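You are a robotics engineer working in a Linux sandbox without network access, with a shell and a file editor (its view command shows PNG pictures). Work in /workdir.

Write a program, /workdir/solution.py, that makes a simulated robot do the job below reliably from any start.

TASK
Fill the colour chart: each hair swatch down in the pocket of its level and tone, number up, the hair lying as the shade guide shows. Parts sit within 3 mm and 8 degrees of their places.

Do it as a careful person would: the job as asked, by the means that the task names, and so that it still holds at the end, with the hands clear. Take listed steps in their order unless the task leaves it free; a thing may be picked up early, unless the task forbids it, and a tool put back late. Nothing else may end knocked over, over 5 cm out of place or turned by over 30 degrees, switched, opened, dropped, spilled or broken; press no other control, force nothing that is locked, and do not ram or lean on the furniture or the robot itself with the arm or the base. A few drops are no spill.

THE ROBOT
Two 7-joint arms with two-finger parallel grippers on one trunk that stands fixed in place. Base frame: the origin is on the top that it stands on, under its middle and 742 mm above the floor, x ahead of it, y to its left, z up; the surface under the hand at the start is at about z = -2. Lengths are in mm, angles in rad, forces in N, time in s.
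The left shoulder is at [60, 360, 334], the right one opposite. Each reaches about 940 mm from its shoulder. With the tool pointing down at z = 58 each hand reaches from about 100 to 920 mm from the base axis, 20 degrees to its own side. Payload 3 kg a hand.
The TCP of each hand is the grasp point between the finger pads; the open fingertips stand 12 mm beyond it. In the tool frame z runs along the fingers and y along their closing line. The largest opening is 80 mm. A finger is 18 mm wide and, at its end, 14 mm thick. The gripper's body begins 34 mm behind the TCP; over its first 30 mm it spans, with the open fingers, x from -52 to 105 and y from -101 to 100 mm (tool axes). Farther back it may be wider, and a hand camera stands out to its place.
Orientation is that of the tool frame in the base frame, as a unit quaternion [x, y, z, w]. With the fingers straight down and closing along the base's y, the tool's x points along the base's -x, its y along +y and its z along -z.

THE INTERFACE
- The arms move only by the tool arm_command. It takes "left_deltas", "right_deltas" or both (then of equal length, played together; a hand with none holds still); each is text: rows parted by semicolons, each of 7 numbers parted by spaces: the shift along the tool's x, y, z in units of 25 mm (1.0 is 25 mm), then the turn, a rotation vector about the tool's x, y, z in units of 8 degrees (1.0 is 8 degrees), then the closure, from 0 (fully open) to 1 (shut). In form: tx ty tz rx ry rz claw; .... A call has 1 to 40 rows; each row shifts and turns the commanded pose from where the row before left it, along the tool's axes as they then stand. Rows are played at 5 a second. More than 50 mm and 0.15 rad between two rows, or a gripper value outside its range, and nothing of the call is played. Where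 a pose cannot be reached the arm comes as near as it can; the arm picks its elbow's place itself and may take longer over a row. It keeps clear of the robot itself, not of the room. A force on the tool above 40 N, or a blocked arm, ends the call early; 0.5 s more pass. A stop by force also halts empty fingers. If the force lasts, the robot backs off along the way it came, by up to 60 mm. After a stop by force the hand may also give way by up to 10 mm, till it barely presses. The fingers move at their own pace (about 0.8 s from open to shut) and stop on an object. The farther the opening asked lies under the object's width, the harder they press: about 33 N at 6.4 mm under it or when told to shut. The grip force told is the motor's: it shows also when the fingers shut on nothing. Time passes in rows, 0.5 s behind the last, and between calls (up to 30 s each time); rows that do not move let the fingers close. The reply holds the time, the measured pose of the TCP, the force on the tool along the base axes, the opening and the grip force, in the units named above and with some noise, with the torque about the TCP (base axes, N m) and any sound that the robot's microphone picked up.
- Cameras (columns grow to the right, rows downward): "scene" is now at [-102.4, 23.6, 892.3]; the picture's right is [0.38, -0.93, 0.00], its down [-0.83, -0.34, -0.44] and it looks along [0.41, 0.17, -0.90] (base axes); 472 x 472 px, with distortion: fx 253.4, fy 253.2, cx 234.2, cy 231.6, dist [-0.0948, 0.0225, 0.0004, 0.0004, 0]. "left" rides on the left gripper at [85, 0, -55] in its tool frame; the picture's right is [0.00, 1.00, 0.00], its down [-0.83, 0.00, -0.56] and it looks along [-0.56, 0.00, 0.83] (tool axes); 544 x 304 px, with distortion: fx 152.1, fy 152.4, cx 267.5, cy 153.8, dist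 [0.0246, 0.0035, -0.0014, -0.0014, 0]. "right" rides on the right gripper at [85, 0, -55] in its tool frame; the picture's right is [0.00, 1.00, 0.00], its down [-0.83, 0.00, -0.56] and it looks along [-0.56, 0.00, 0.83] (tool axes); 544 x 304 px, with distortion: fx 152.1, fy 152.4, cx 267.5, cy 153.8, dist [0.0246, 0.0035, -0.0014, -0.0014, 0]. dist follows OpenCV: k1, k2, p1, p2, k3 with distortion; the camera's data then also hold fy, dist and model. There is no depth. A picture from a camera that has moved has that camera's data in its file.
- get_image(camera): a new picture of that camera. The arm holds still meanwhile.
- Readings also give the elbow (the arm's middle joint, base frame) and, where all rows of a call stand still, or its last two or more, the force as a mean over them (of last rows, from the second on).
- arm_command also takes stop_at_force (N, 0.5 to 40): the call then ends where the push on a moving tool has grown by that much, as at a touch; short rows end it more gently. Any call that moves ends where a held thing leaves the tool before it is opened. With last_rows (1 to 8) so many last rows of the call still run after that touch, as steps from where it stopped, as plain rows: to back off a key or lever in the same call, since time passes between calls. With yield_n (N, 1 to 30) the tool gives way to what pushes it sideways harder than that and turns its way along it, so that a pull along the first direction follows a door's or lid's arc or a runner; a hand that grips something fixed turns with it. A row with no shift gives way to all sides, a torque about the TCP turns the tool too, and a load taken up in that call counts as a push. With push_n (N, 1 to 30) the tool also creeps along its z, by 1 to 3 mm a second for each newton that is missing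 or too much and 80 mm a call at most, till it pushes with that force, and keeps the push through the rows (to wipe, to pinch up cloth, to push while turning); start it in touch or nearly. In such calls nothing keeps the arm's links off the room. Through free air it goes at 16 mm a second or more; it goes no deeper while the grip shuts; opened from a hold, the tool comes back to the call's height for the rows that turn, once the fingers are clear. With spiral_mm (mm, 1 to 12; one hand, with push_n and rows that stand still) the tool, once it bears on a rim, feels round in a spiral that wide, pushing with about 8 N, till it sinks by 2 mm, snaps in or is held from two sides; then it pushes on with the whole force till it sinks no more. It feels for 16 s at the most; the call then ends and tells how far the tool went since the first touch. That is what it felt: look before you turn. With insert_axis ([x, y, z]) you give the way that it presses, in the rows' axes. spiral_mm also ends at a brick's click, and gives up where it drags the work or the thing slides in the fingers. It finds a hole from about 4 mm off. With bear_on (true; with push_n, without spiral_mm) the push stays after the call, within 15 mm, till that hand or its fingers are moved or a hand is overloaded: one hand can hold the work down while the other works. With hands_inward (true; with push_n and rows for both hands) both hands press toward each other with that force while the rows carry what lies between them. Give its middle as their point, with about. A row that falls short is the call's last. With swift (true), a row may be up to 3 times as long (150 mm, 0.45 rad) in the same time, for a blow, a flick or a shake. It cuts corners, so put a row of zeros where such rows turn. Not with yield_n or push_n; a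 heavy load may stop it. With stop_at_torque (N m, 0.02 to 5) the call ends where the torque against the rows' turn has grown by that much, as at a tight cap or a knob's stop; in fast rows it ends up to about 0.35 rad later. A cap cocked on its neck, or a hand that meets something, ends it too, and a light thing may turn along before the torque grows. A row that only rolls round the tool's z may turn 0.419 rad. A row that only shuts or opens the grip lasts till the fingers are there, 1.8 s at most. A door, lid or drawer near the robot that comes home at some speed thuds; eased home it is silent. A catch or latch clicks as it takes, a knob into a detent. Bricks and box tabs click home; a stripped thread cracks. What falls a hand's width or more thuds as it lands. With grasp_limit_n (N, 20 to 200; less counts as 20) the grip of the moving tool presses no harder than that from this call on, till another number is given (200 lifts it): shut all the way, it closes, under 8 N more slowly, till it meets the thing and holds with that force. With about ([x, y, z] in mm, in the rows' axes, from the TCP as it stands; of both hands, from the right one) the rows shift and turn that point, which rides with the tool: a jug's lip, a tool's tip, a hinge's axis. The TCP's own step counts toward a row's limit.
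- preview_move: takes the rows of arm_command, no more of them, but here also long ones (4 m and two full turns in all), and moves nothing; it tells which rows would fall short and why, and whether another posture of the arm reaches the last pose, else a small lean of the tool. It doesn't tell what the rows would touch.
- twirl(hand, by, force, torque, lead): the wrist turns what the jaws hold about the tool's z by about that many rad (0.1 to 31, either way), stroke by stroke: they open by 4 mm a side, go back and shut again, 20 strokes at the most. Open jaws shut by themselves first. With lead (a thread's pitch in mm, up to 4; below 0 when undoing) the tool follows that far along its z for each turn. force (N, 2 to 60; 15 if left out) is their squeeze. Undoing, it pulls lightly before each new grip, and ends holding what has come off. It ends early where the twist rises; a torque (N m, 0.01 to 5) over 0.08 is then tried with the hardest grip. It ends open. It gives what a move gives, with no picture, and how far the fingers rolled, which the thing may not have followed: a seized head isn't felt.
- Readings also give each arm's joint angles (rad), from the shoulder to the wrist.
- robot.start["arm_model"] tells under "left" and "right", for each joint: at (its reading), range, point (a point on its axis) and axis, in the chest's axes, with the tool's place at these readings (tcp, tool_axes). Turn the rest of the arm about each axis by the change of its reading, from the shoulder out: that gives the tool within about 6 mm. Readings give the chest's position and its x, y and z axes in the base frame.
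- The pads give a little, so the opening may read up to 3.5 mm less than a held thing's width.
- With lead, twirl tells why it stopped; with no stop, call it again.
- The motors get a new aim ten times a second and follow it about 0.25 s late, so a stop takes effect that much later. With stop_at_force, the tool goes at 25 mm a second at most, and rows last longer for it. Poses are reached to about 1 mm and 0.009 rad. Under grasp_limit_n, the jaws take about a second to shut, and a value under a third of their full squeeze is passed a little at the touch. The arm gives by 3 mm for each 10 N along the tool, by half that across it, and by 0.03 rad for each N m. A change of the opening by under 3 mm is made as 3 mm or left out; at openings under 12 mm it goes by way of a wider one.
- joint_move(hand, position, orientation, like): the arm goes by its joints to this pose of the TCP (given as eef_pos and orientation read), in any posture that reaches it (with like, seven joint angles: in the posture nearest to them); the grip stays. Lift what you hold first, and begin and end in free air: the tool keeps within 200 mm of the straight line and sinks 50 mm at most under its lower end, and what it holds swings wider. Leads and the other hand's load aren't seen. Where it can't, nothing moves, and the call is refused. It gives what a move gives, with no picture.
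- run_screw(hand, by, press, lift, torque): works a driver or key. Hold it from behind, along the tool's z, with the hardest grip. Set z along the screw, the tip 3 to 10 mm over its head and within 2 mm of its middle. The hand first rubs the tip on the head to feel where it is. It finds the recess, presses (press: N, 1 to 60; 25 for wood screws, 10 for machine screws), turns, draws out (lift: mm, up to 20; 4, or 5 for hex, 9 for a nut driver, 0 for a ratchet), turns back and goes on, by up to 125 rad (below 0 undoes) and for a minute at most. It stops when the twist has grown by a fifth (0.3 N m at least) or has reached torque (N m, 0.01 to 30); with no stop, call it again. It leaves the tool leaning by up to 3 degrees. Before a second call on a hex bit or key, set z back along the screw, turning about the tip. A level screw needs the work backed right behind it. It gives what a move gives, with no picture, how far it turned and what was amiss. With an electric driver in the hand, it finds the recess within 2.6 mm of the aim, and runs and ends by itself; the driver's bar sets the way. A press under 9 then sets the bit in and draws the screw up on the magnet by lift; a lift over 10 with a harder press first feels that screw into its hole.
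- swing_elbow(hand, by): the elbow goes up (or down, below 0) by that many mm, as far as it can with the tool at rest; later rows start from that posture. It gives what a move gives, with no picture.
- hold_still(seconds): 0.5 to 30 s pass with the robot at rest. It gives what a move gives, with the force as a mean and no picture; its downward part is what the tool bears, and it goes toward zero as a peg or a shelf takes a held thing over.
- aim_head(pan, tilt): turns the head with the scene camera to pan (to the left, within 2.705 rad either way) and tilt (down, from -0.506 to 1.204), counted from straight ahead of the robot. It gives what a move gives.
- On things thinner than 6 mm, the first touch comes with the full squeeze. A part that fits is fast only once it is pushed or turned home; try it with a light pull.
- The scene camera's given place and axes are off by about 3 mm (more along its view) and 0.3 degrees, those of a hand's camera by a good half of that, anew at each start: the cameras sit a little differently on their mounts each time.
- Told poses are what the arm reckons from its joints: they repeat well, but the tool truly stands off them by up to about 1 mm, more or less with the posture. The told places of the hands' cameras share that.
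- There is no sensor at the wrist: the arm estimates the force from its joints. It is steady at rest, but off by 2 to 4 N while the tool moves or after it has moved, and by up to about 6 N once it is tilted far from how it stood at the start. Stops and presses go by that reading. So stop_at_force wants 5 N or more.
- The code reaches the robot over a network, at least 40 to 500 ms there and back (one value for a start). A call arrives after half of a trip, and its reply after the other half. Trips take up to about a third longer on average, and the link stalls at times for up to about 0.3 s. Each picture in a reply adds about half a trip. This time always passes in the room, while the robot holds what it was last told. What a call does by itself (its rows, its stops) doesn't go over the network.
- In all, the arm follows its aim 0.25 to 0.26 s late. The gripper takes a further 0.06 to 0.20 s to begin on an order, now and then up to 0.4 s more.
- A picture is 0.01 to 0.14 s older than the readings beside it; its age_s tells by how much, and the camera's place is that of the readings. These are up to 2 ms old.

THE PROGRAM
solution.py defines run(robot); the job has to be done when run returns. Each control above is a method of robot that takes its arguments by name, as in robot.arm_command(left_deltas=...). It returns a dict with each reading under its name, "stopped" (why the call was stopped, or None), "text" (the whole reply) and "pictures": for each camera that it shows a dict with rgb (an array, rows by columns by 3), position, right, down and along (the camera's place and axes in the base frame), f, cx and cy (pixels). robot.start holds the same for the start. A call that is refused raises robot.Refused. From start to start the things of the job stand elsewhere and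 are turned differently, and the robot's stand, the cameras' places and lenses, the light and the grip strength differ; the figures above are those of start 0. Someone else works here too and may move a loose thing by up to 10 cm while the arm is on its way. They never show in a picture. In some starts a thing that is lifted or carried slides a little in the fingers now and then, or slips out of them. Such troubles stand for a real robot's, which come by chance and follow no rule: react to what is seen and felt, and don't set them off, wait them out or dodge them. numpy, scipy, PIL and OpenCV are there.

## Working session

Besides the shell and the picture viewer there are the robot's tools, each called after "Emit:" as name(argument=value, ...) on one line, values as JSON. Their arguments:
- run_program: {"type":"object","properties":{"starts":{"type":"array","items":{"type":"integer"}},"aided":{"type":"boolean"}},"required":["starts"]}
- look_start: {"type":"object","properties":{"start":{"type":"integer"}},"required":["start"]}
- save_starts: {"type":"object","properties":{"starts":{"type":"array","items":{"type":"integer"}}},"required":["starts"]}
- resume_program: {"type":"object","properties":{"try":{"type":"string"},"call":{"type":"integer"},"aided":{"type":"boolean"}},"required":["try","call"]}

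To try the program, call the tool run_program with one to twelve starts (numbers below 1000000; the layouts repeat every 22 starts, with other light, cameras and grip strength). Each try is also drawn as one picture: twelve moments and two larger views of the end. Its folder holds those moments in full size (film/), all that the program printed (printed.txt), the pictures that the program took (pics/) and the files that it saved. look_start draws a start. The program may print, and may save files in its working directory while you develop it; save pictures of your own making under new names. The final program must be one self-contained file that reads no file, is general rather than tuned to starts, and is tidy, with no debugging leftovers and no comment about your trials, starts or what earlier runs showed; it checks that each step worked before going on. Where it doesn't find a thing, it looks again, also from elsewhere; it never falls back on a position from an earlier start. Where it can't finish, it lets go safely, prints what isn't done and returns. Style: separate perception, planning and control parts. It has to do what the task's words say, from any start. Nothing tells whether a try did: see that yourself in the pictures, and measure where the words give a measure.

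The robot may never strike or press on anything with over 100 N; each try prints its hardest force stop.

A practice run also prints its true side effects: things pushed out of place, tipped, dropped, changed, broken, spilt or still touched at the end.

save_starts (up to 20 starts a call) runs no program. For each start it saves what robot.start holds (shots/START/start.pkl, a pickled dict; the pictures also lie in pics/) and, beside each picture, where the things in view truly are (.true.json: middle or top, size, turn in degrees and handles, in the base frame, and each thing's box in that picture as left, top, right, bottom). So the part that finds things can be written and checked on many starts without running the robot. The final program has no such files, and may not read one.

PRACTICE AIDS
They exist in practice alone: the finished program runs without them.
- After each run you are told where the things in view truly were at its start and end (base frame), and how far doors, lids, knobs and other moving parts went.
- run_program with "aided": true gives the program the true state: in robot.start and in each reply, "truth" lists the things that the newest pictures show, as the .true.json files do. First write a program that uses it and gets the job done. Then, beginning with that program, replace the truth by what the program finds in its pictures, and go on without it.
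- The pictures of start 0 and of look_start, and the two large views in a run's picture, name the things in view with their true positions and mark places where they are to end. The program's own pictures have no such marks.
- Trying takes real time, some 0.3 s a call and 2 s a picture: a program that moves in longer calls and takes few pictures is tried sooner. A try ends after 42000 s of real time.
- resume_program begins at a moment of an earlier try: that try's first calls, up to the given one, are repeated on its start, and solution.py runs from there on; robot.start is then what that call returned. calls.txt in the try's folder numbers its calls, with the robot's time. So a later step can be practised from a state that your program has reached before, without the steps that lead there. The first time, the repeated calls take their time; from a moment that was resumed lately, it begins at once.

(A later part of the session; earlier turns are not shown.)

Emit:
run_program(starts=[2640,2641,2642,2643,2644,2645,2646,2647,2648,2649,2650])

```text
start 2640: the program ran to its end; ended at 1007 s after 535 calls; force stops 0; side effects: none; picture: runs/061_start2640/film.png
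truly, at the start (base frame, mm): hair swatch middle [267.0, -138.0, 1.0], turned 44.0 degrees; hair swatch middle [124.0, -99.0, 1.0], turned 20.0 degrees; hair swatch middle [272.0, 408.0, 1.0], turned 174.0 degrees; hair swatch middle [93.0, -4.0, 1.0], turned 123.0 degrees; hair swatch middle [387.0, 387.0, 1.0], turned -3.0 degrees; hair swatch middle [194.0, -82.0, 1.0], turned 23.0 degrees; hair swatch middle [39.0, 228.0, 1.0], turned -128.0 degrees; hair swatch middle [485.0, 420.0, 1.0], turned -104.0 degrees; hair swatch middle [556.0, 247.0, 1.0], turned 142.0 degrees; hair swatch middle [458.0, 334.0, 1.0], turned 101.0 degrees; hair swatch middle [252.0, -45.0, 1.0], turned -148.0 degrees; hair swatch middle [630.0, 447.0, 1.0], turned -116.0 degrees; hair swatch middle [128.0, 118.0, 1.0], turned -27.0 degrees; hair swatch middle [396.0, 577.0, 1.0], turned 150.0 degrees; hair swatch middle [184.0, 31.0, 1.0], turned -117.0 degrees; hair swatch middle [697.0, 194.0, 1.0], turned 155.0 degrees
truly, at the end (base frame, mm): hair swatch middle [470.0, 114.0, 11.0], turned -134.0 degrees; hair swatch middle [438.0, 81.0, 11.0], turned -134.0 degrees; hair swatch middle [406.0, 48.0, 11.0], turned -134.0 degrees; hair swatch middle [374.0, 14.0, 11.0], turned -134.0 degrees; hair swatch middle [419.0, 162.0, 11.0], turned -134.0 degrees; hair swatch middle [388.0, 128.0, 11.0], turned -134.0 degrees; hair swatch middle [356.0, 96.0, 11.0], turned -134.0 degrees; hair swatch middle [324.0, 62.0, 11.0], turned -134.0 degrees; hair swatch middle [370.0, 210.0, 11.0], turned -134.0 degrees; hair swatch middle [338.0, 176.0, 11.0], turned -134.0 degrees; hair swatch middle [306.0, 143.0, 11.0], turned -134.0 degrees; hair swatch middle [274.0, 111.0, 11.0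], turned -134.0 degrees; hair swatch middle [320.0, 258.0, 11.0], turned -134.0 degrees; hair swatch middle [288.0, 225.0, 11.0], turned -134.0 degrees; hair swatch middle [256.0, 191.0, 11.0], turned -134.0 degrees; hair swatch middle [224.0, 158.0, 11.0], turned -134.0 degrees
Setback: swatch 6.1 isn't where it was thought to be.
Setback: swatch 6.1 isn't where it was thought to be.
All swatches are in their pockets.

start 2641: the program ran to its end; ended at 816 s after 453 calls; force stops 0; side effects: none; picture: runs/061_start2641/film.png
truly, at the start (base frame, mm): hair swatch middle [82.0, -199.0, 5.0], turned -20.0 degrees; hair swatch middle [476.0, -341.0, 5.0], turned 159.0 degrees; hair swatch middle [677.0, 290.0, 5.0], turned 103.0 degrees; hair swatch middle [346.0, -383.0, 5.0], turned -50.0 degrees; hair swatch middle [215.0, 444.0, 5.0], turned 177.0 degrees; hair swatch middle [574.0, -262.0, 5.0], turned 153.0 degrees; hair swatch middle [264.0, -221.0, 5.0], turned 68.0 degrees; hair swatch middle [563.0, 202.0, 5.0], turned 169.0 degrees; hair swatch middle [406.0, 462.0, 5.0], turned 84.0 degrees; hair swatch middle [464.0, 368.0, 5.0], turned -119.0 degrees; hair swatch middle [359.0, -170.0, 5.0], turned -102.0 degrees; hair swatch middle [142.0, 231.0, 5.0], turned -147.0 degrees; hair swatch middle [486.0, -203.0, 5.0], turned 162.0 degrees; hair swatch middle [487.0, 271.0, 5.0], turned 106.0 degrees; hair swatch middle [203.0, -126.0, 5.0], turned -32.0 degrees; hair swatch middle [395.0, 249.0, 5.0], turned 110.0 degrees
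truly, at the end (base frame, mm): hair swatch middle [502.0, 77.0, 15.0], turned -101.0 degrees; hair swatch middle [494.0, 31.0, 15.0], turned -100.0 degrees; hair swatch middle [486.0, -13.0, 15.0], turned -100.0 degrees; hair swatch middle [478.0, -59.0, 15.0], turned -100.0 degrees; hair swatch middle [434.0, 89.0, 15.0], turned -101.0 degrees; hair swatch middle [426.0, 44.0, 15.0], turned -100.0 degrees; hair swatch middle [418.0, -2.0, 15.0], turned -100.0 degrees; hair swatch middle [410.0, -47.0, 15.0], turned -100.0 degrees; hair swatch middle [367.0, 101.0, 15.0], turned -100.0 degrees; hair swatch middle [359.0, 56.0, 15.0], turned -101.0 degrees; hair swatch middle [350.0, 11.0, 15.0], turned -101.0 degrees; hair swatch middle [341.0, -34.0, 15.0], turned -101.0 degrees; hair swatch middle [299.0, 114.0, 15.0], turned -100.0 degrees; hair swatch middle [291.0, 69.0, 15.0], turned -101.0 degrees; hair swatch middle [282.0, 23.0, 15.0], turned -100.0 degrees; hair swatch middle [274.0, -22.0, 15.0], turned -100.0 degrees
All swatches are in their pockets.

start 2642: the program ran to its end; ended at 789 s after 490 calls; force stops 0; side effects: none; picture: runs/061_start2642/film.png
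truly, at the start (base frame, mm): hair swatch middle [295.0, -269.0, 6.0], turned 77.0 degrees; hair swatch middle [112.0, -211.0, 6.0], turned -12.0 degrees; hair swatch middle [356.0, 333.0, 6.0], turned 78.0 degrees; hair swatch middle [430.0, -184.0, 6.0], turned -148.0 degrees; hair swatch middle [517.0, 187.0, 6.0], turned -98.0 degrees; hair swatch middle [171.0, -126.0, 6.0], turned -59.0 degrees; hair swatch middle [508.0, -171.0, 6.0], turned 114.0 degrees; hair swatch middle [218.0, 177.0, 6.0], turned -32.0 degrees; hair swatch middle [588.0, 199.0, 6.0], turned -171.0 degrees; hair swatch middle [366.0, 224.0, 6.0], turned -31.0 degrees; hair swatch middle [507.0, -280.0, 6.0], turned 145.0 degrees; hair swatch middle [503.0, 410.0, 6.0], turned -178.0 degrees; hair swatch middle [341.0, -204.0, 6.0], turned 106.0 degrees; hair swatch middle [521.0, 335.0, 6.0], turned 66.0 degrees; hair swatch middle [385.0, -355.0, 6.0], turned 138.0 degrees; hair swatch middle [346.0, 420.0, 6.0], turned 83.0 degrees
truly, at the end (base frame, mm): hair swatch middle [506.0, 54.0, 16.0], turned -100.0 degrees; hair swatch middle [498.0, 9.0, 16.0], turned -99.0 degrees; hair swatch middle [490.0, -38.0, 16.0], turned -99.0 degrees; hair swatch middle [482.0, -82.0, 16.0], turned -100.0 degrees; hair swatch middle [438.0, 66.0, 16.0], turned -100.0 degrees; hair swatch middle [430.0, 21.0, 16.0], turned -100.0 degrees; hair swatch middle [422.0, -25.0, 16.0], turned -100.0 degrees; hair swatch middle [414.0, -70.0, 16.0], turned -100.0 degrees; hair swatch middle [369.0, 77.0, 16.0], turned -100.0 degrees; hair swatch middle [362.0, 31.0, 16.0], turned -99.0 degrees; hair swatch middle [354.0, -13.0, 16.0], turned -100.0 degrees; hair swatch middle [346.0, -59.0, 16.0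], turned -100.0 degrees; hair swatch middle [302.0, 89.0, 16.0], turned -100.0 degrees; hair swatch middle [293.0, 44.0, 16.0], turned -100.0 degrees; hair swatch middle [285.0, -2.0, 16.0], turned -100.0 degrees; hair swatch middle [278.0, -47.0, 16.0], turned -100.0 degrees
Setback: the swatch has slipped out.
All swatches are in their pockets.

start 2643: the program ran to its end; ended at 709 s after 431 calls; force stops 0; side effects: none; picture: runs/061_start2643/film.png
truly, at the start (base frame, mm): hair swatch middle [249.0, -299.0, 6.0], turned -73.0 degrees; hair swatch middle [519.0, -182.0, 6.0], turned 148.0 degrees; hair swatch middle [294.0, 261.0, 6.0], turned -15.0 degrees; hair swatch middle [405.0, -241.0, 6.0], turned -160.0 degrees; hair swatch middle [164.0, 143.0, 6.0], turned -10.0 degrees; hair swatch middle [415.0, -377.0, 6.0], turned 8.0 degrees; hair swatch middle [412.0, 222.0, 6.0], turned 109.0 degrees; hair swatch middle [235.0, 166.0, 6.0], turned 177.0 degrees; hair swatch middle [386.0, 337.0, 6.0], turned -112.0 degrees; hair swatch middle [491.0, -298.0, 6.0], turned -70.0 degrees; hair swatch middle [116.0, 224.0, 6.0], turned -172.0 degrees; hair swatch middle [310.0, -229.0, 6.0], turned 26.0 degrees; hair swatch middle [484.0, 256.0, 6.0], turned 108.0 degrees; hair swatch middle [328.0, -423.0, 6.0], turned -29.0 degrees; hair swatch middle [258.0, 373.0, 6.0], turned -23.0 degrees; shade guide middle [670.0, 15.0, 130.0], turned -84.0 degrees
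truly, at the end (base frame, mm): hair swatch middle [456.0, 45.0, 16.0], turned -83.0 degrees; hair swatch middle [461.0, 0.0, 16.0], turned -83.0 degrees; hair swatch middle [467.0, -45.0, 16.0], turned -83.0 degrees; hair swatch middle [473.0, -91.0, 16.0], turned -83.0 degrees; hair swatch middle [388.0, 38.0, 16.0], turned -83.0 degrees; hair swatch middle [393.0, -9.0, 16.0], turned -83.0 degrees; hair swatch middle [398.0, -53.0, 16.0], turned -84.0 degrees; hair swatch middle [404.0, -100.0, 16.0], turned -83.0 degrees; hair swatch middle [319.0, 29.0, 16.0], turned -83.0 degrees; hair swatch middle [324.0, -16.0, 16.0], turned -84.0 degrees; hair swatch middle [330.0, -62.0, 16.0], turned -83.0 degrees; hair swatch middle [335.0, -108.0, 16.0], turned -83.0 degrees; hair swatch middle [250.0, 22.0, 16.0], turned -83.0 degrees; hair swatch middle [256.0, -24.0, 16.0], turned -83.0 degrees; hair swatch middle [261.0, -70.0, 16.0], turned -83.0 degrees; hair swatch middle [266.0, -116.0, 16.0], turned -83.0 degrees
All swatches are in their pockets.

start 2644: the program ran to its end; ended at 791 s after 430 calls; force stops 0; side effects: none; picture: runs/061_start2644/film.png
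truly, at the start (base frame, mm): hair swatch middle [519.0, -273.0, 3.0], turned 116.0 degrees; hair swatch middle [444.0, -196.0, 3.0], turned -47.0 degrees; hair swatch middle [401.0, 339.0, 3.0], turned 28.0 degrees; hair swatch middle [339.0, -255.0, 3.0], turned -1.0 degrees; hair swatch middle [439.0, 241.0, 3.0], turned 58.0 degrees; hair swatch middle [415.0, -291.0, 3.0], turned 32.0 degrees; hair swatch middle [145.0, -14.0, 3.0], turned 63.0 degrees; hair swatch middle [169.0, 113.0, 3.0], turned 19.0 degrees; hair swatch middle [260.0, 292.0, 3.0], turned -52.0 degrees; hair swatch middle [552.0, 148.0, 3.0], turned 84.0 degrees; hair swatch middle [151.0, -93.0, 3.0], turned -55.0 degrees; hair swatch middle [524.0, 234.0, 3.0], turned -66.0 degrees; hair swatch middle [235.0, -221.0, 3.0], turned 145.0 degrees; hair swatch middle [254.0, 168.0, 3.0], turned -128.0 degrees; hair swatch middle [297.0, -416.0, 3.0], turned -166.0 degrees; hair swatch middle [588.0, 299.0, 3.0], turned 72.0 degrees
truly, at the end (base frame, mm): hair swatch middle [482.0, 42.0, 13.0], turned -92.0 degrees; hair swatch middle [481.0, -4.0, 13.0], turned -91.0 degrees; hair swatch middle [480.0, -50.0, 13.0], turned -91.0 degrees; hair swatch middle [479.0, -96.0, 13.0], turned -91.0 degrees; hair swatch middle [413.0, 44.0, 13.0], turned -91.0 degrees; hair swatch middle [413.0, -2.0, 13.0], turned -91.0 degrees; hair swatch middle [411.0, -49.0, 13.0], turned -90.0 degrees; hair swatch middle [410.0, -94.0, 13.0], turned -91.0 degrees; hair swatch middle [345.0, 46.0, 13.0], turned -91.0 degrees; hair swatch middle [343.0, 0.0, 13.0], turned -91.0 degrees; hair swatch middle [342.0, -47.0, 13.0], turned -92.0 degrees; hair swatch middle [341.0, -92.0, 13.0], turned -91.0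 degrees; hair swatch middle [275.0, 48.0, 13.0], turned -91.0 degrees; hair swatch middle [274.0, 1.0, 13.0], turned -91.0 degrees; hair swatch middle [274.0, -45.0, 13.0], turned -91.0 degrees; hair swatch middle [272.0, -91.0, 13.0], turned -92.0 degrees
All swatches are in their pockets.

start 2645: the program ran to its end; ended at 849 s after 465 calls; force stops 1, the hardest at 40 N; side effects: none; picture: runs/061_start2645/film.png
truly, at the start (base frame, mm): hair swatch middle [316.0, -262.0, 3.0], turned 48.0 degrees; hair swatch middle [166.0, -193.0, 3.0], turned -89.0 degrees; hair swatch middle [577.0, 292.0, 3.0], turned -164.0 degrees; hair swatch middle [510.0, -148.0, 3.0], turned 179.0 degrees; hair swatch middle [370.0, 248.0, 3.0], turned 13.0 degrees; hair swatch middle [423.0, -218.0, 3.0], turned 159.0 degrees; hair swatch middle [486.0, -237.0, 3.0], turned -144.0 degrees; hair swatch middle [447.0, 260.0, 3.0], turned 163.0 degrees; hair swatch middle [439.0, 387.0, 3.0], turned -25.0 degrees; hair swatch middle [274.0, 291.0, 3.0], turned 67.0 degrees; hair swatch middle [294.0, -159.0, 3.0], turned 83.0 degrees; hair swatch middle [306.0, 429.0, 3.0], turned 172.0 degrees; hair swatch middle [407.0, -324.0, 3.0], turned -171.0 degrees; hair swatch middle [531.0, 206.0, 3.0], turned -161.0 degrees; hair swatch middle [231.0, -272.0, 3.0], turned -158.0 degrees; hair swatch middle [214.0, 206.0, 3.0], turned -42.0 degrees
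truly, at the end (base frame, mm): hair swatch middle [491.0, 61.0, 13.0], turned -95.0 degrees; hair swatch middle [488.0, 15.0, 13.0], turned -95.0 degrees; hair swatch middle [484.0, -30.0, 13.0], turned -95.0 degrees; hair swatch middle [481.0, -76.0, 13.0], turned -94.0 degrees; hair swatch middle [423.0, 67.0, 13.0], turned -95.0 degrees; hair swatch middle [419.0, 20.0, 13.0], turned -95.0 degrees; hair swatch middle [416.0, -25.0, 13.0], turned -94.0 degrees; hair swatch middle [412.0, -71.0, 13.0], turned -94.0 degrees; hair swatch middle [354.0, 72.0, 13.0], turned -95.0 degrees; hair swatch middle [350.0, 26.0, 13.0], turned -94.0 degrees; hair swatch middle [346.0, -19.0, 13.0], turned -95.0 degrees; hair swatch middle [343.0, -65.0, 13.0], turned -94.0 degrees; hair swatch middle [285.0, 78.0, 13.0], turned -94.0 degrees; hair swatch middle [281.0, 31.0, 13.0], turned -95.0 degrees; hair swatch middle [278.0, -14.0, 13.0], turned -95.0 degrees; hair swatch middle [274.0, -60.0, 13.0], turned -94.0 degrees
Setback: swatch 8.1 didn't go into its pocket.
All swatches are in their pockets.

start 2646: the program ran to its end; ended at 889 s after 517 calls; force stops 1, the hardest at 40 N; side effects: none; picture: runs/061_start2646/film.png
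truly, at the start (base frame, mm): hair swatch middle [498.0, -284.0, -1.0], turned -120.0 degrees; hair swatch middle [407.0, -300.0, -1.0], turned 176.0 degrees; hair swatch middle [301.0, 141.0, -1.0], turned -119.0 degrees; hair swatch middle [492.0, -514.0, -1.0], turned 102.0 degrees; hair swatch middle [179.0, 266.0, -1.0], turned 134.0 degrees; hair swatch middle [471.0, -375.0, -1.0], turned -63.0 degrees; hair swatch middle [460.0, -436.0, -1.0], turned 126.0 degrees; hair swatch middle [371.0, 325.0, -1.0], turned -27.0 degrees; hair swatch middle [111.0, -26.0, -1.0], turned -166.0 degrees; hair swatch middle [238.0, 107.0, -1.0], turned 28.0 degrees; hair swatch middle [518.0, 33.0, -1.0], turned -152.0 degrees; hair swatch middle [228.0, 201.0, -1.0], turned 176.0 degrees; hair swatch middle [574.0, -244.0, -1.0], turned -179.0 degrees; hair swatch middle [376.0, 166.0, -1.0], turned -148.0 degrees; hair swatch middle [216.0, -329.0, -1.0], turned 65.0 degrees; hair swatch middle [226.0, 347.0, -1.0], turned -153.0 degrees
truly, at the end (base frame, mm): hair swatch middle [466.0, -2.0, 9.0], turned -76.0 degrees; hair swatch middle [477.0, -47.0, 9.0], turned -75.0 degrees; hair swatch middle [489.0, -92.0, 9.0], turned -76.0 degrees; hair swatch middle [501.0, -137.0, 9.0], turned -75.0 degrees; hair swatch middle [399.0, -21.0, 9.0], turned -75.0 degrees; hair swatch middle [410.0, -66.0, 9.0], turned -76.0 degrees; hair swatch middle [422.0, -110.0, 9.0], turned -76.0 degrees; hair swatch middle [433.0, -154.0, 9.0], turned -75.0 degrees; hair swatch middle [332.0, -38.0, 9.0], turned -75.0 degrees; hair swatch middle [344.0, -82.0, 9.0], turned -75.0 degrees; hair swatch middle [356.0, -127.0, 9.0], turned -75.0 degrees; hair swatch middle [367.0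, -172.0, 9.0], turned -75.0 degrees; hair swatch middle [266.0, -56.0, 9.0], turned -75.0 degrees; hair swatch middle [276.0, -99.0, 9.0], turned -76.0 degrees; hair swatch middle [288.0, -145.0, 9.0], turned -75.0 degrees; hair swatch middle [300.0, -189.0, 9.0], turned -75.0 degrees
Setback: swatch 8.6 isn't where it was thought to be.
All swatches are in their pockets.

start 2647: the program ran to its end; ended at 828 s after 459 calls; force stops 0; side effects: none; picture: runs/061_start2647/film.png
truly, at the start (base frame, mm): hair swatch middle [318.0, -65.0, 1.0], turned -84.0 degrees; hair swatch middle [151.0, 167.0, 1.0], turned 170.0 degrees; hair swatch middle [462.0, 350.0, 1.0], turned 57.0 degrees; hair swatch middle [405.0, -64.0, 1.0], turned -93.0 degrees; hair swatch middle [159.0, 237.0, 1.0], turned 68.0 degrees; hair swatch middle [397.0, -193.0, 1.0], turned -2.0 degrees; hair swatch middle [148.0, -210.0, 1.0], turned -137.0 degrees; hair swatch middle [274.0, 517.0, 1.0], turned 34.0 degrees; hair swatch middle [403.0, 567.0, 1.0], turned 106.0 degrees; hair swatch middle [391.0, 495.0, 1.0], turned -92.0 degrees; hair swatch middle [504.0, -82.0, 1.0], turned 170.0 degrees; hair swatch middle [563.0, 294.0, 1.0], turned 133.0 degrees; hair swatch middle [487.0, -163.0, 1.0], turned -121.0 degrees; hair swatch middle [510.0, 494.0, 1.0], turned -144.0 degrees; hair swatch middle [58.0, 74.0, 1.0], turned -76.0 degrees; hair swatch middle [257.0, 344.0, 1.0], turned 135.0 degrees
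truly, at the end (base frame, mm): hair swatch middle [507.0, 157.0, 11.0], turned -98.0 degrees; hair swatch middle [500.0, 113.0, 11.0], turned -99.0 degrees; hair swatch middle [493.0, 67.0, 11.0], turned -99.0 degrees; hair swatch middle [486.0, 21.0, 11.0], turned -99.0 degrees; hair swatch middle [438.0, 168.0, 11.0], turned -99.0 degrees; hair swatch middle [432.0, 122.0, 11.0], turned -99.0 degrees; hair swatch middle [424.0, 77.0, 11.0], turned -99.0 degrees; hair swatch middle [418.0, 31.0, 11.0], turned -98.0 degrees; hair swatch middle [370.0, 179.0, 11.0], turned -99.0 degrees; hair swatch middle [363.0, 133.0, 11.0], turned -98.0 degrees; hair swatch middle [357.0, 87.0, 11.0], turned -98.0 degrees; hair swatch middle [350.0, 41.0, 11.0], turned -99.0 degrees; hair swatch middle [301.0, 189.0, 11.0], turned -99.0 degrees; hair swatch middle [295.0, 143.0, 11.0], turned -99.0 degrees; hair swatch middle [288.0, 98.0, 11.0], turned -98.0 degrees; hair swatch middle [281.0, 52.0, 11.0], turned -98.0 degrees
All swatches are in their pockets.

start 2648: the program ran to its end; ended at 757 s after 462 calls; force stops 0; side effects: none; picture: runs/061_start2648/film.png
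truly, at the start (base frame, mm): hair swatch middle [524.0, -328.0, 0.0], turned -23.0 degrees; hair swatch middle [236.0, -209.0, 0.0], turned -107.0 degrees; hair swatch middle [271.0, 295.0, 0.0], turned -167.0 degrees; hair swatch middle [536.0, -121.0, 0.0], turned -3.0 degrees; hair swatch middle [463.0, 373.0, 0.0], turned 135.0 degrees; hair swatch middle [482.0, -205.0, 0.0], turned -50.0 degrees; hair swatch middle [341.0, -235.0, 0.0], turned -154.0 degrees; hair swatch middle [85.0, 187.0, 0.0], turned -42.0 degrees; hair swatch middle [405.0, 262.0, 0.0], turned -1.0 degrees; hair swatch middle [187.0, 184.0, 0.0], turned 120.0 degrees; hair swatch middle [342.0, -422.0, 0.0], turned 148.0 degrees; hair swatch middle [118.0, 26.0, 0.0], turned -30.0 degrees; hair swatch middle [400.0, -291.0, 0.0], turned -12.0 degrees; hair swatch middle [489.0, 183.0, 0.0], turned 40.0 degrees; hair swatch middle [156.0, -203.0, 0.0], turned -155.0 degrees; hair swatch middle [329.0, 164.0, 0.0], turned 18.0 degrees
truly, at the end (base frame, mm): hair swatch middle [469.0, 28.0, 10.0], turned -91.0 degrees; hair swatch middle [469.0, -18.0, 10.0], turned -91.0 degrees; hair swatch middle [467.0, -65.0, 10.0], turned -91.0 degrees; hair swatch middle [467.0, -110.0, 10.0], turned -91.0 degrees; hair swatch middle [400.0, 29.0, 10.0], turned -91.0 degrees; hair swatch middle [400.0, -17.0, 10.0], turned -91.0 degrees; hair swatch middle [399.0, -63.0, 10.0], turned -91.0 degrees; hair swatch middle [398.0, -109.0, 10.0], turned -91.0 degrees; hair swatch middle [331.0, 30.0, 10.0], turned -91.0 degrees; hair swatch middle [331.0, -16.0, 10.0], turned -91.0 degrees; hair swatch middle [330.0, -62.0, 10.0], turned -91.0 degrees; hair swatch middle [329.0, -107.0, 10.0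], turned -92.0 degrees; hair swatch middle [262.0, 32.0, 10.0], turned -91.0 degrees; hair swatch middle [261.0, -15.0, 10.0], turned -91.0 degrees; hair swatch middle [260.0, -61.0, 10.0], turned -91.0 degrees; hair swatch middle [260.0, -107.0, 10.0], turned -91.0 degrees
All swatches are in their pockets.

start 2649: the program ran to its end; ended at 930 s after 581 calls; force stops 0; side effects: none; picture: runs/061_start2649/film.png
truly, at the start (base frame, mm): hair swatch middle [468.0, -237.0, 3.0], turned 141.0 degrees; hair swatch middle [320.0, -448.0, 3.0], turned -96.0 degrees; hair swatch middle [522.0, -126.0, 3.0], turned -8.0 degrees; hair swatch middle [234.0, -273.0, 3.0], turned -12.0 degrees; hair swatch middle [311.0, 134.0, 3.0], turned 136.0 degrees; hair swatch middle [106.0, -135.0, 3.0], turned -7.0 degrees; hair swatch middle [415.0, -374.0, 3.0], turned -35.0 degrees; hair swatch middle [498.0, 237.0, 3.0], turned -85.0 degrees; hair swatch middle [430.0, 291.0, 3.0], turned 108.0 degrees; hair swatch middle [500.0, 159.0, 3.0], turned 167.0 degrees; hair swatch middle [162.0, -261.0, 3.0], turned 126.0 degrees; hair swatch middle [247.0, 289.0, 3.0], turned 172.0 degrees; hair swatch middle [317.0, -329.0, 3.0], turned -5.0 degrees; hair swatch middle [329.0, 214.0, 3.0], turned -128.0 degrees; hair swatch middle [342.0, -254.0, 3.0], turned 20.0 degrees; hair swatch middle [134.0, 160.0, 3.0], turned 173.0 degrees
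truly, at the end (base frame, mm): hair swatch middle [459.0, -13.0, 13.0], turned -91.0 degrees; hair swatch middle [458.0, -60.0, 13.0], turned -91.0 degrees; hair swatch middle [458.0, -106.0, 13.0], turned -91.0 degrees; hair swatch middle [456.0, -151.0, 13.0], turned -91.0 degrees; hair swatch middle [390.0, -12.0, 13.0], turned -91.0 degrees; hair swatch middle [389.0, -59.0, 13.0], turned -90.0 degrees; hair swatch middle [389.0, -105.0, 13.0], turned -91.0 degrees; hair swatch middle [388.0, -151.0, 13.0], turned -91.0 degrees; hair swatch middle [321.0, -12.0, 13.0], turned -91.0 degrees; hair swatch middle [320.0, -58.0, 13.0], turned -91.0 degrees; hair swatch middle [320.0, -104.0, 13.0], turned -91.0 degrees; hair swatch middle [319.0, -149.0, 13.0], turned -91.0 degrees; hair swatch middle [252.0, -11.0, 13.0], turned -91.0 degrees; hair swatch middle [252.0, -57.0, 13.0], turned -91.0 degrees; hair swatch middle [250.0, -103.0, 13.0], turned -91.0 degrees; hair swatch middle [249.0, -149.0, 13.0], turned -91.0 degrees
Setback: swatch 6.1 isn't as it was thought to be.
Setback: the swatch has slipped out.
Setback: there is no clear way.
All swatches are in their pockets.

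start 2650: the program ran to its end; ended at 1250 s after 617 calls; force stops 0; side effects: none; picture: runs/061_start2650/film.png
truly, at the start (base frame, mm): hair swatch middle [510.0, -102.0, 6.0], turned -9.0 degrees; hair swatch middle [430.0, -321.0, 6.0], turned 130.0 degrees; hair swatch middle [359.0, 236.0, 6.0], turned -46.0 degrees; hair swatch middle [395.0, -401.0, 6.0], turned 94.0 degrees; hair swatch middle [453.0, 280.0, 6.0], turned -1.0 degrees; hair swatch middle [219.0, -267.0, 6.0], turned 158.0 degrees; hair swatch middle [477.0, -183.0, 6.0], turned 72.0 degrees; hair swatch middle [355.0, 306.0, 6.0], turned 110.0 degrees; hair swatch middle [516.0, 172.0, 6.0], turned -90.0 degrees; hair swatch middle [141.0, -2.0, 6.0], turned 15.0 degrees; hair swatch middle [349.0, -187.0, 6.0], turned -30.0 degrees; hair swatch middle [60.0, 153.0, 6.0], turned -81.0 degrees; hair swatch middle [329.0, -318.0, 6.0], turned -48.0 degrees; hair swatch middle [397.0, 378.0, 6.0], turned -93.0 degrees; hair swatch middle [265.0, -173.0, 6.0], turned 135.0 degrees; hair swatch middle [283.0, 351.0, 6.0], turned 139.0 degrees
truly, at the end (base frame, mm): hair swatch middle [463.0, 53.0, 16.0], turned -94.0 degrees; hair swatch middle [458.0, 7.0, 16.0], turned -96.0 degrees; hair swatch middle [454.0, -38.0, 16.0], turned -95.0 degrees; hair swatch middle [450.0, -85.0, 16.0], turned -95.0 degrees; hair swatch middle [394.0, 60.0, 16.0], turned -95.0 degrees; hair swatch middle [390.0, 14.0, 16.0], turned -95.0 degrees; hair swatch middle [385.0, -32.0, 16.0], turned -95.0 degrees; hair swatch middle [381.0, -78.0, 16.0], turned -95.0 degrees; hair swatch middle [325.0, 66.0, 16.0], turned -95.0 degrees; hair swatch middle [321.0, 20.0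, 16.0], turned -95.0 degrees; hair swatch middle [317.0, -26.0, 16.0], turned -95.0 degrees; hair swatch middle [313.0, -71.0, 16.0], turned -96.0 degrees; hair swatch middle [257.0, 72.0, 16.0], turned -95.0 degrees; hair swatch middle [252.0, 26.0, 16.0], turned -95.0 degrees; hair swatch middle [248.0, -20.0, 16.0], turned -95.0 degrees; hair swatch middle [243.0, -66.0, 16.0], turned -95.0 degrees
Setback: there is no clear way.
Setback: the fingers missed swatch 10.4.
Setback: swatch 10.4 has slipped.
All swatches are in their pockets.
```

View /workdir/runs/061_start2650/film.png

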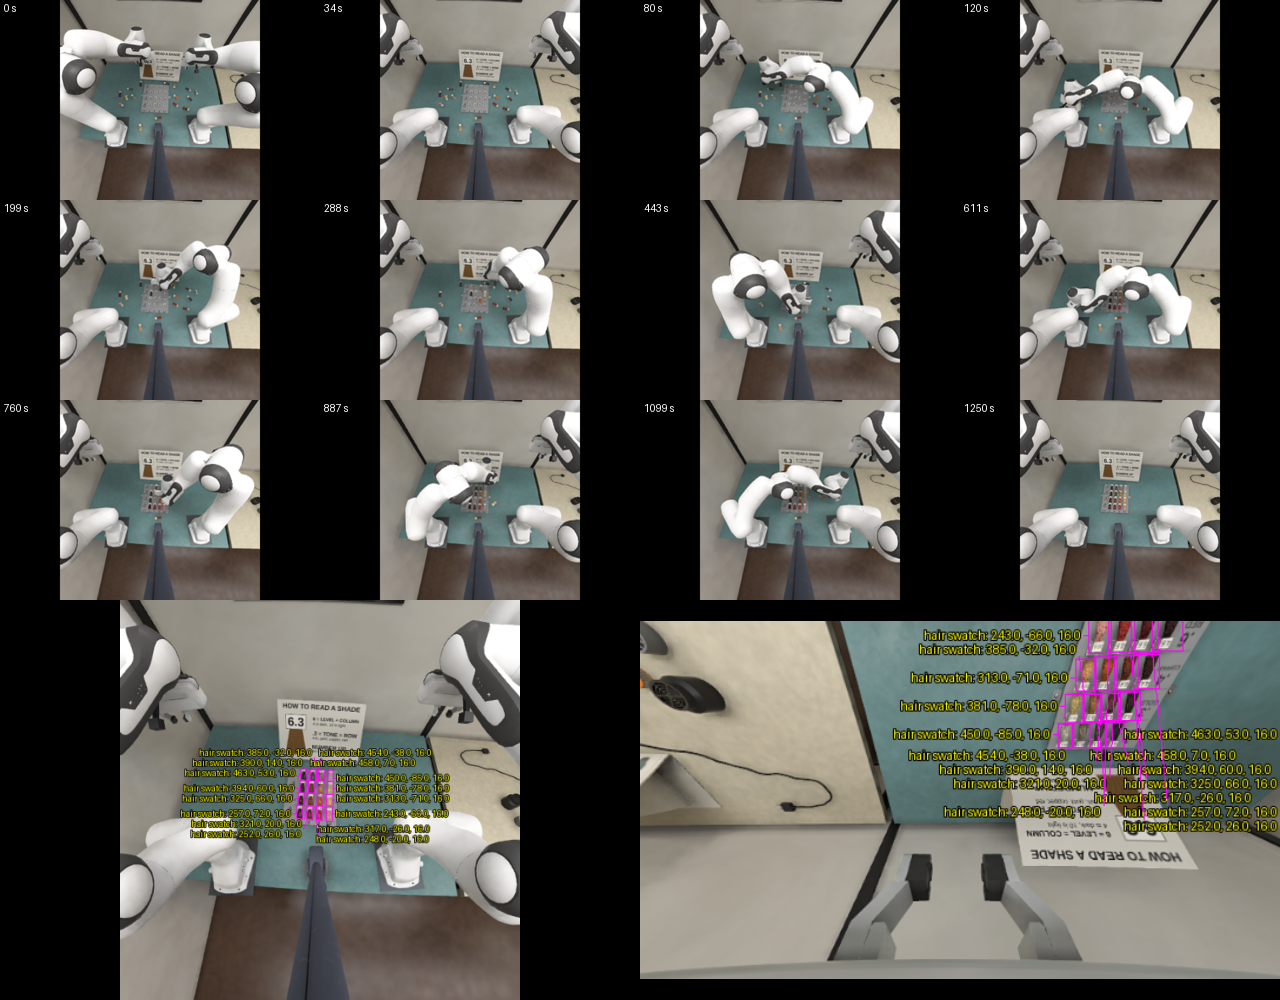

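```bash
cd /workdir
ls runs/061_start2650; grep -n -i "block\|thud\|stopped" runs/061_start26*/calls.txt | grep -v -i "stop_at" | head -40
```

```text
calls.txt
film
film.png
pics
printed.txt
solution.py
```

```bash
cd /workdir; cat runs/061_start2650/printed.txt; head -c 1500 runs/061_start2650/calls.txt; echo; cat dev/tmp1.py; grep -n "missed" solution.py
```

```text
Setback: there is no clear way.
Setback: the fingers missed swatch 10.4.
Setback: swatch 10.4 has slipped.
All swatches are in their pockets.
1 1.0 s preview_move
2 4.3 s arm_command
3 5.8 s joint_move
4 6.3 s preview_move
5 8.9 s arm_command
6 9.3 s get_image
7 10.2 s preview_move
8 14.1 s arm_command
9 14.5 s get_image
10 17.5 s get_image
11 18.3 s preview_move
12 22.1 s arm_command
13 22.6 s preview_move
14 26.7 s arm_command
15 27.1 s get_image
16 30.1 s preview_move
17 34.0 s arm_command
18 34.5 s get_image
19 35.1 s get_image
20 35.8 s get_image
21 36.7 s preview_move
22 40.4 s arm_command
23 40.8 s get_image
24 42.6 s preview_move
25 44.1 s arm_command
26 44.5 s get_image
27 46.6 s preview_move
28 49.1 s arm_command
29 49.5 s get_image
30 51.1 s preview_move
31 52.9 s arm_command
32 53.4 s get_image
33 55.2 s preview_move
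34 58.9 s arm_command
35 59.3 s get_image
36 61.6 s preview_move
37 63.5 s arm_command
38 63.9 s get_image
39 66.5 s preview_move
40 68.8 s arm_command
41 69.2 s get_image
42 70.9 s preview_move
43 74.0 s arm_command
44 74.4 s get_image
45 76.2 s preview_move
46 79.1 s arm_command
47 79.6 s get_image
48 81.0 s preview_move
49 82.7 s arm_command
50 83.2 s get_image
51 85.1 s preview_move
52 90.0 s arm_command
53 91.6 s joint_move
54 92.1 s preview_move
55 95.4 s arm_command
56 95.8 s get_image
57 97.9 s preview_move
58 99.6 s arm_command
59 100.0 s get_image
60 102.5 s preview_move
61 106.1 s arm_command
62 106.7 s preview_move
63 109.2 s arm_command
64 113.1 s arm_command
65 113.5 s get_image
66 115.5 s preview_move
67 118.1 s arm_command
68 118.5 s get_image
69 120.4 s preview_move
70 124.
from common import *
import glob,sys
d='/workdir/runs/'+sys.argv[1]
F=[f for f in sorted(glob.glob(d+'/pics/*.png'),key=lambda f:int(f.split('/')[-1].split('_')[0])) if '/000_' not in f]
C=[l.split() for l in open(d+'/calls.txt')];k=0;seq=''
for i,c in enumerate(C):
    if c[3]=='get_image':
        p=loadpic(F[k]);k+=1
        R=np.column_stack([p['right'],p['down'],p['along']])@np.array([[0,1,0],[-.83,0,-.56],[-.56,0,.83]]);tcp=p['position']-R@(85,0,-55)
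        if int(sys.argv[2])<=int(c[0])<=int(sys.argv[3]): print(seq,'|',c[0],F[k-1].split('/')[-1][:-4],tcp.round().astype(int).tolist())
        seq=''
    else: seq+=' %s%.1f'%(c[3][0],float(c[1])-float(C[i-1][1])) if c[3][0]=='a' else ' '+c[3][0]
2184:            raise Setback(f"the fingers missed {swatch}")
2249:            raise Setback(f"the finger missed {swatch}")
```

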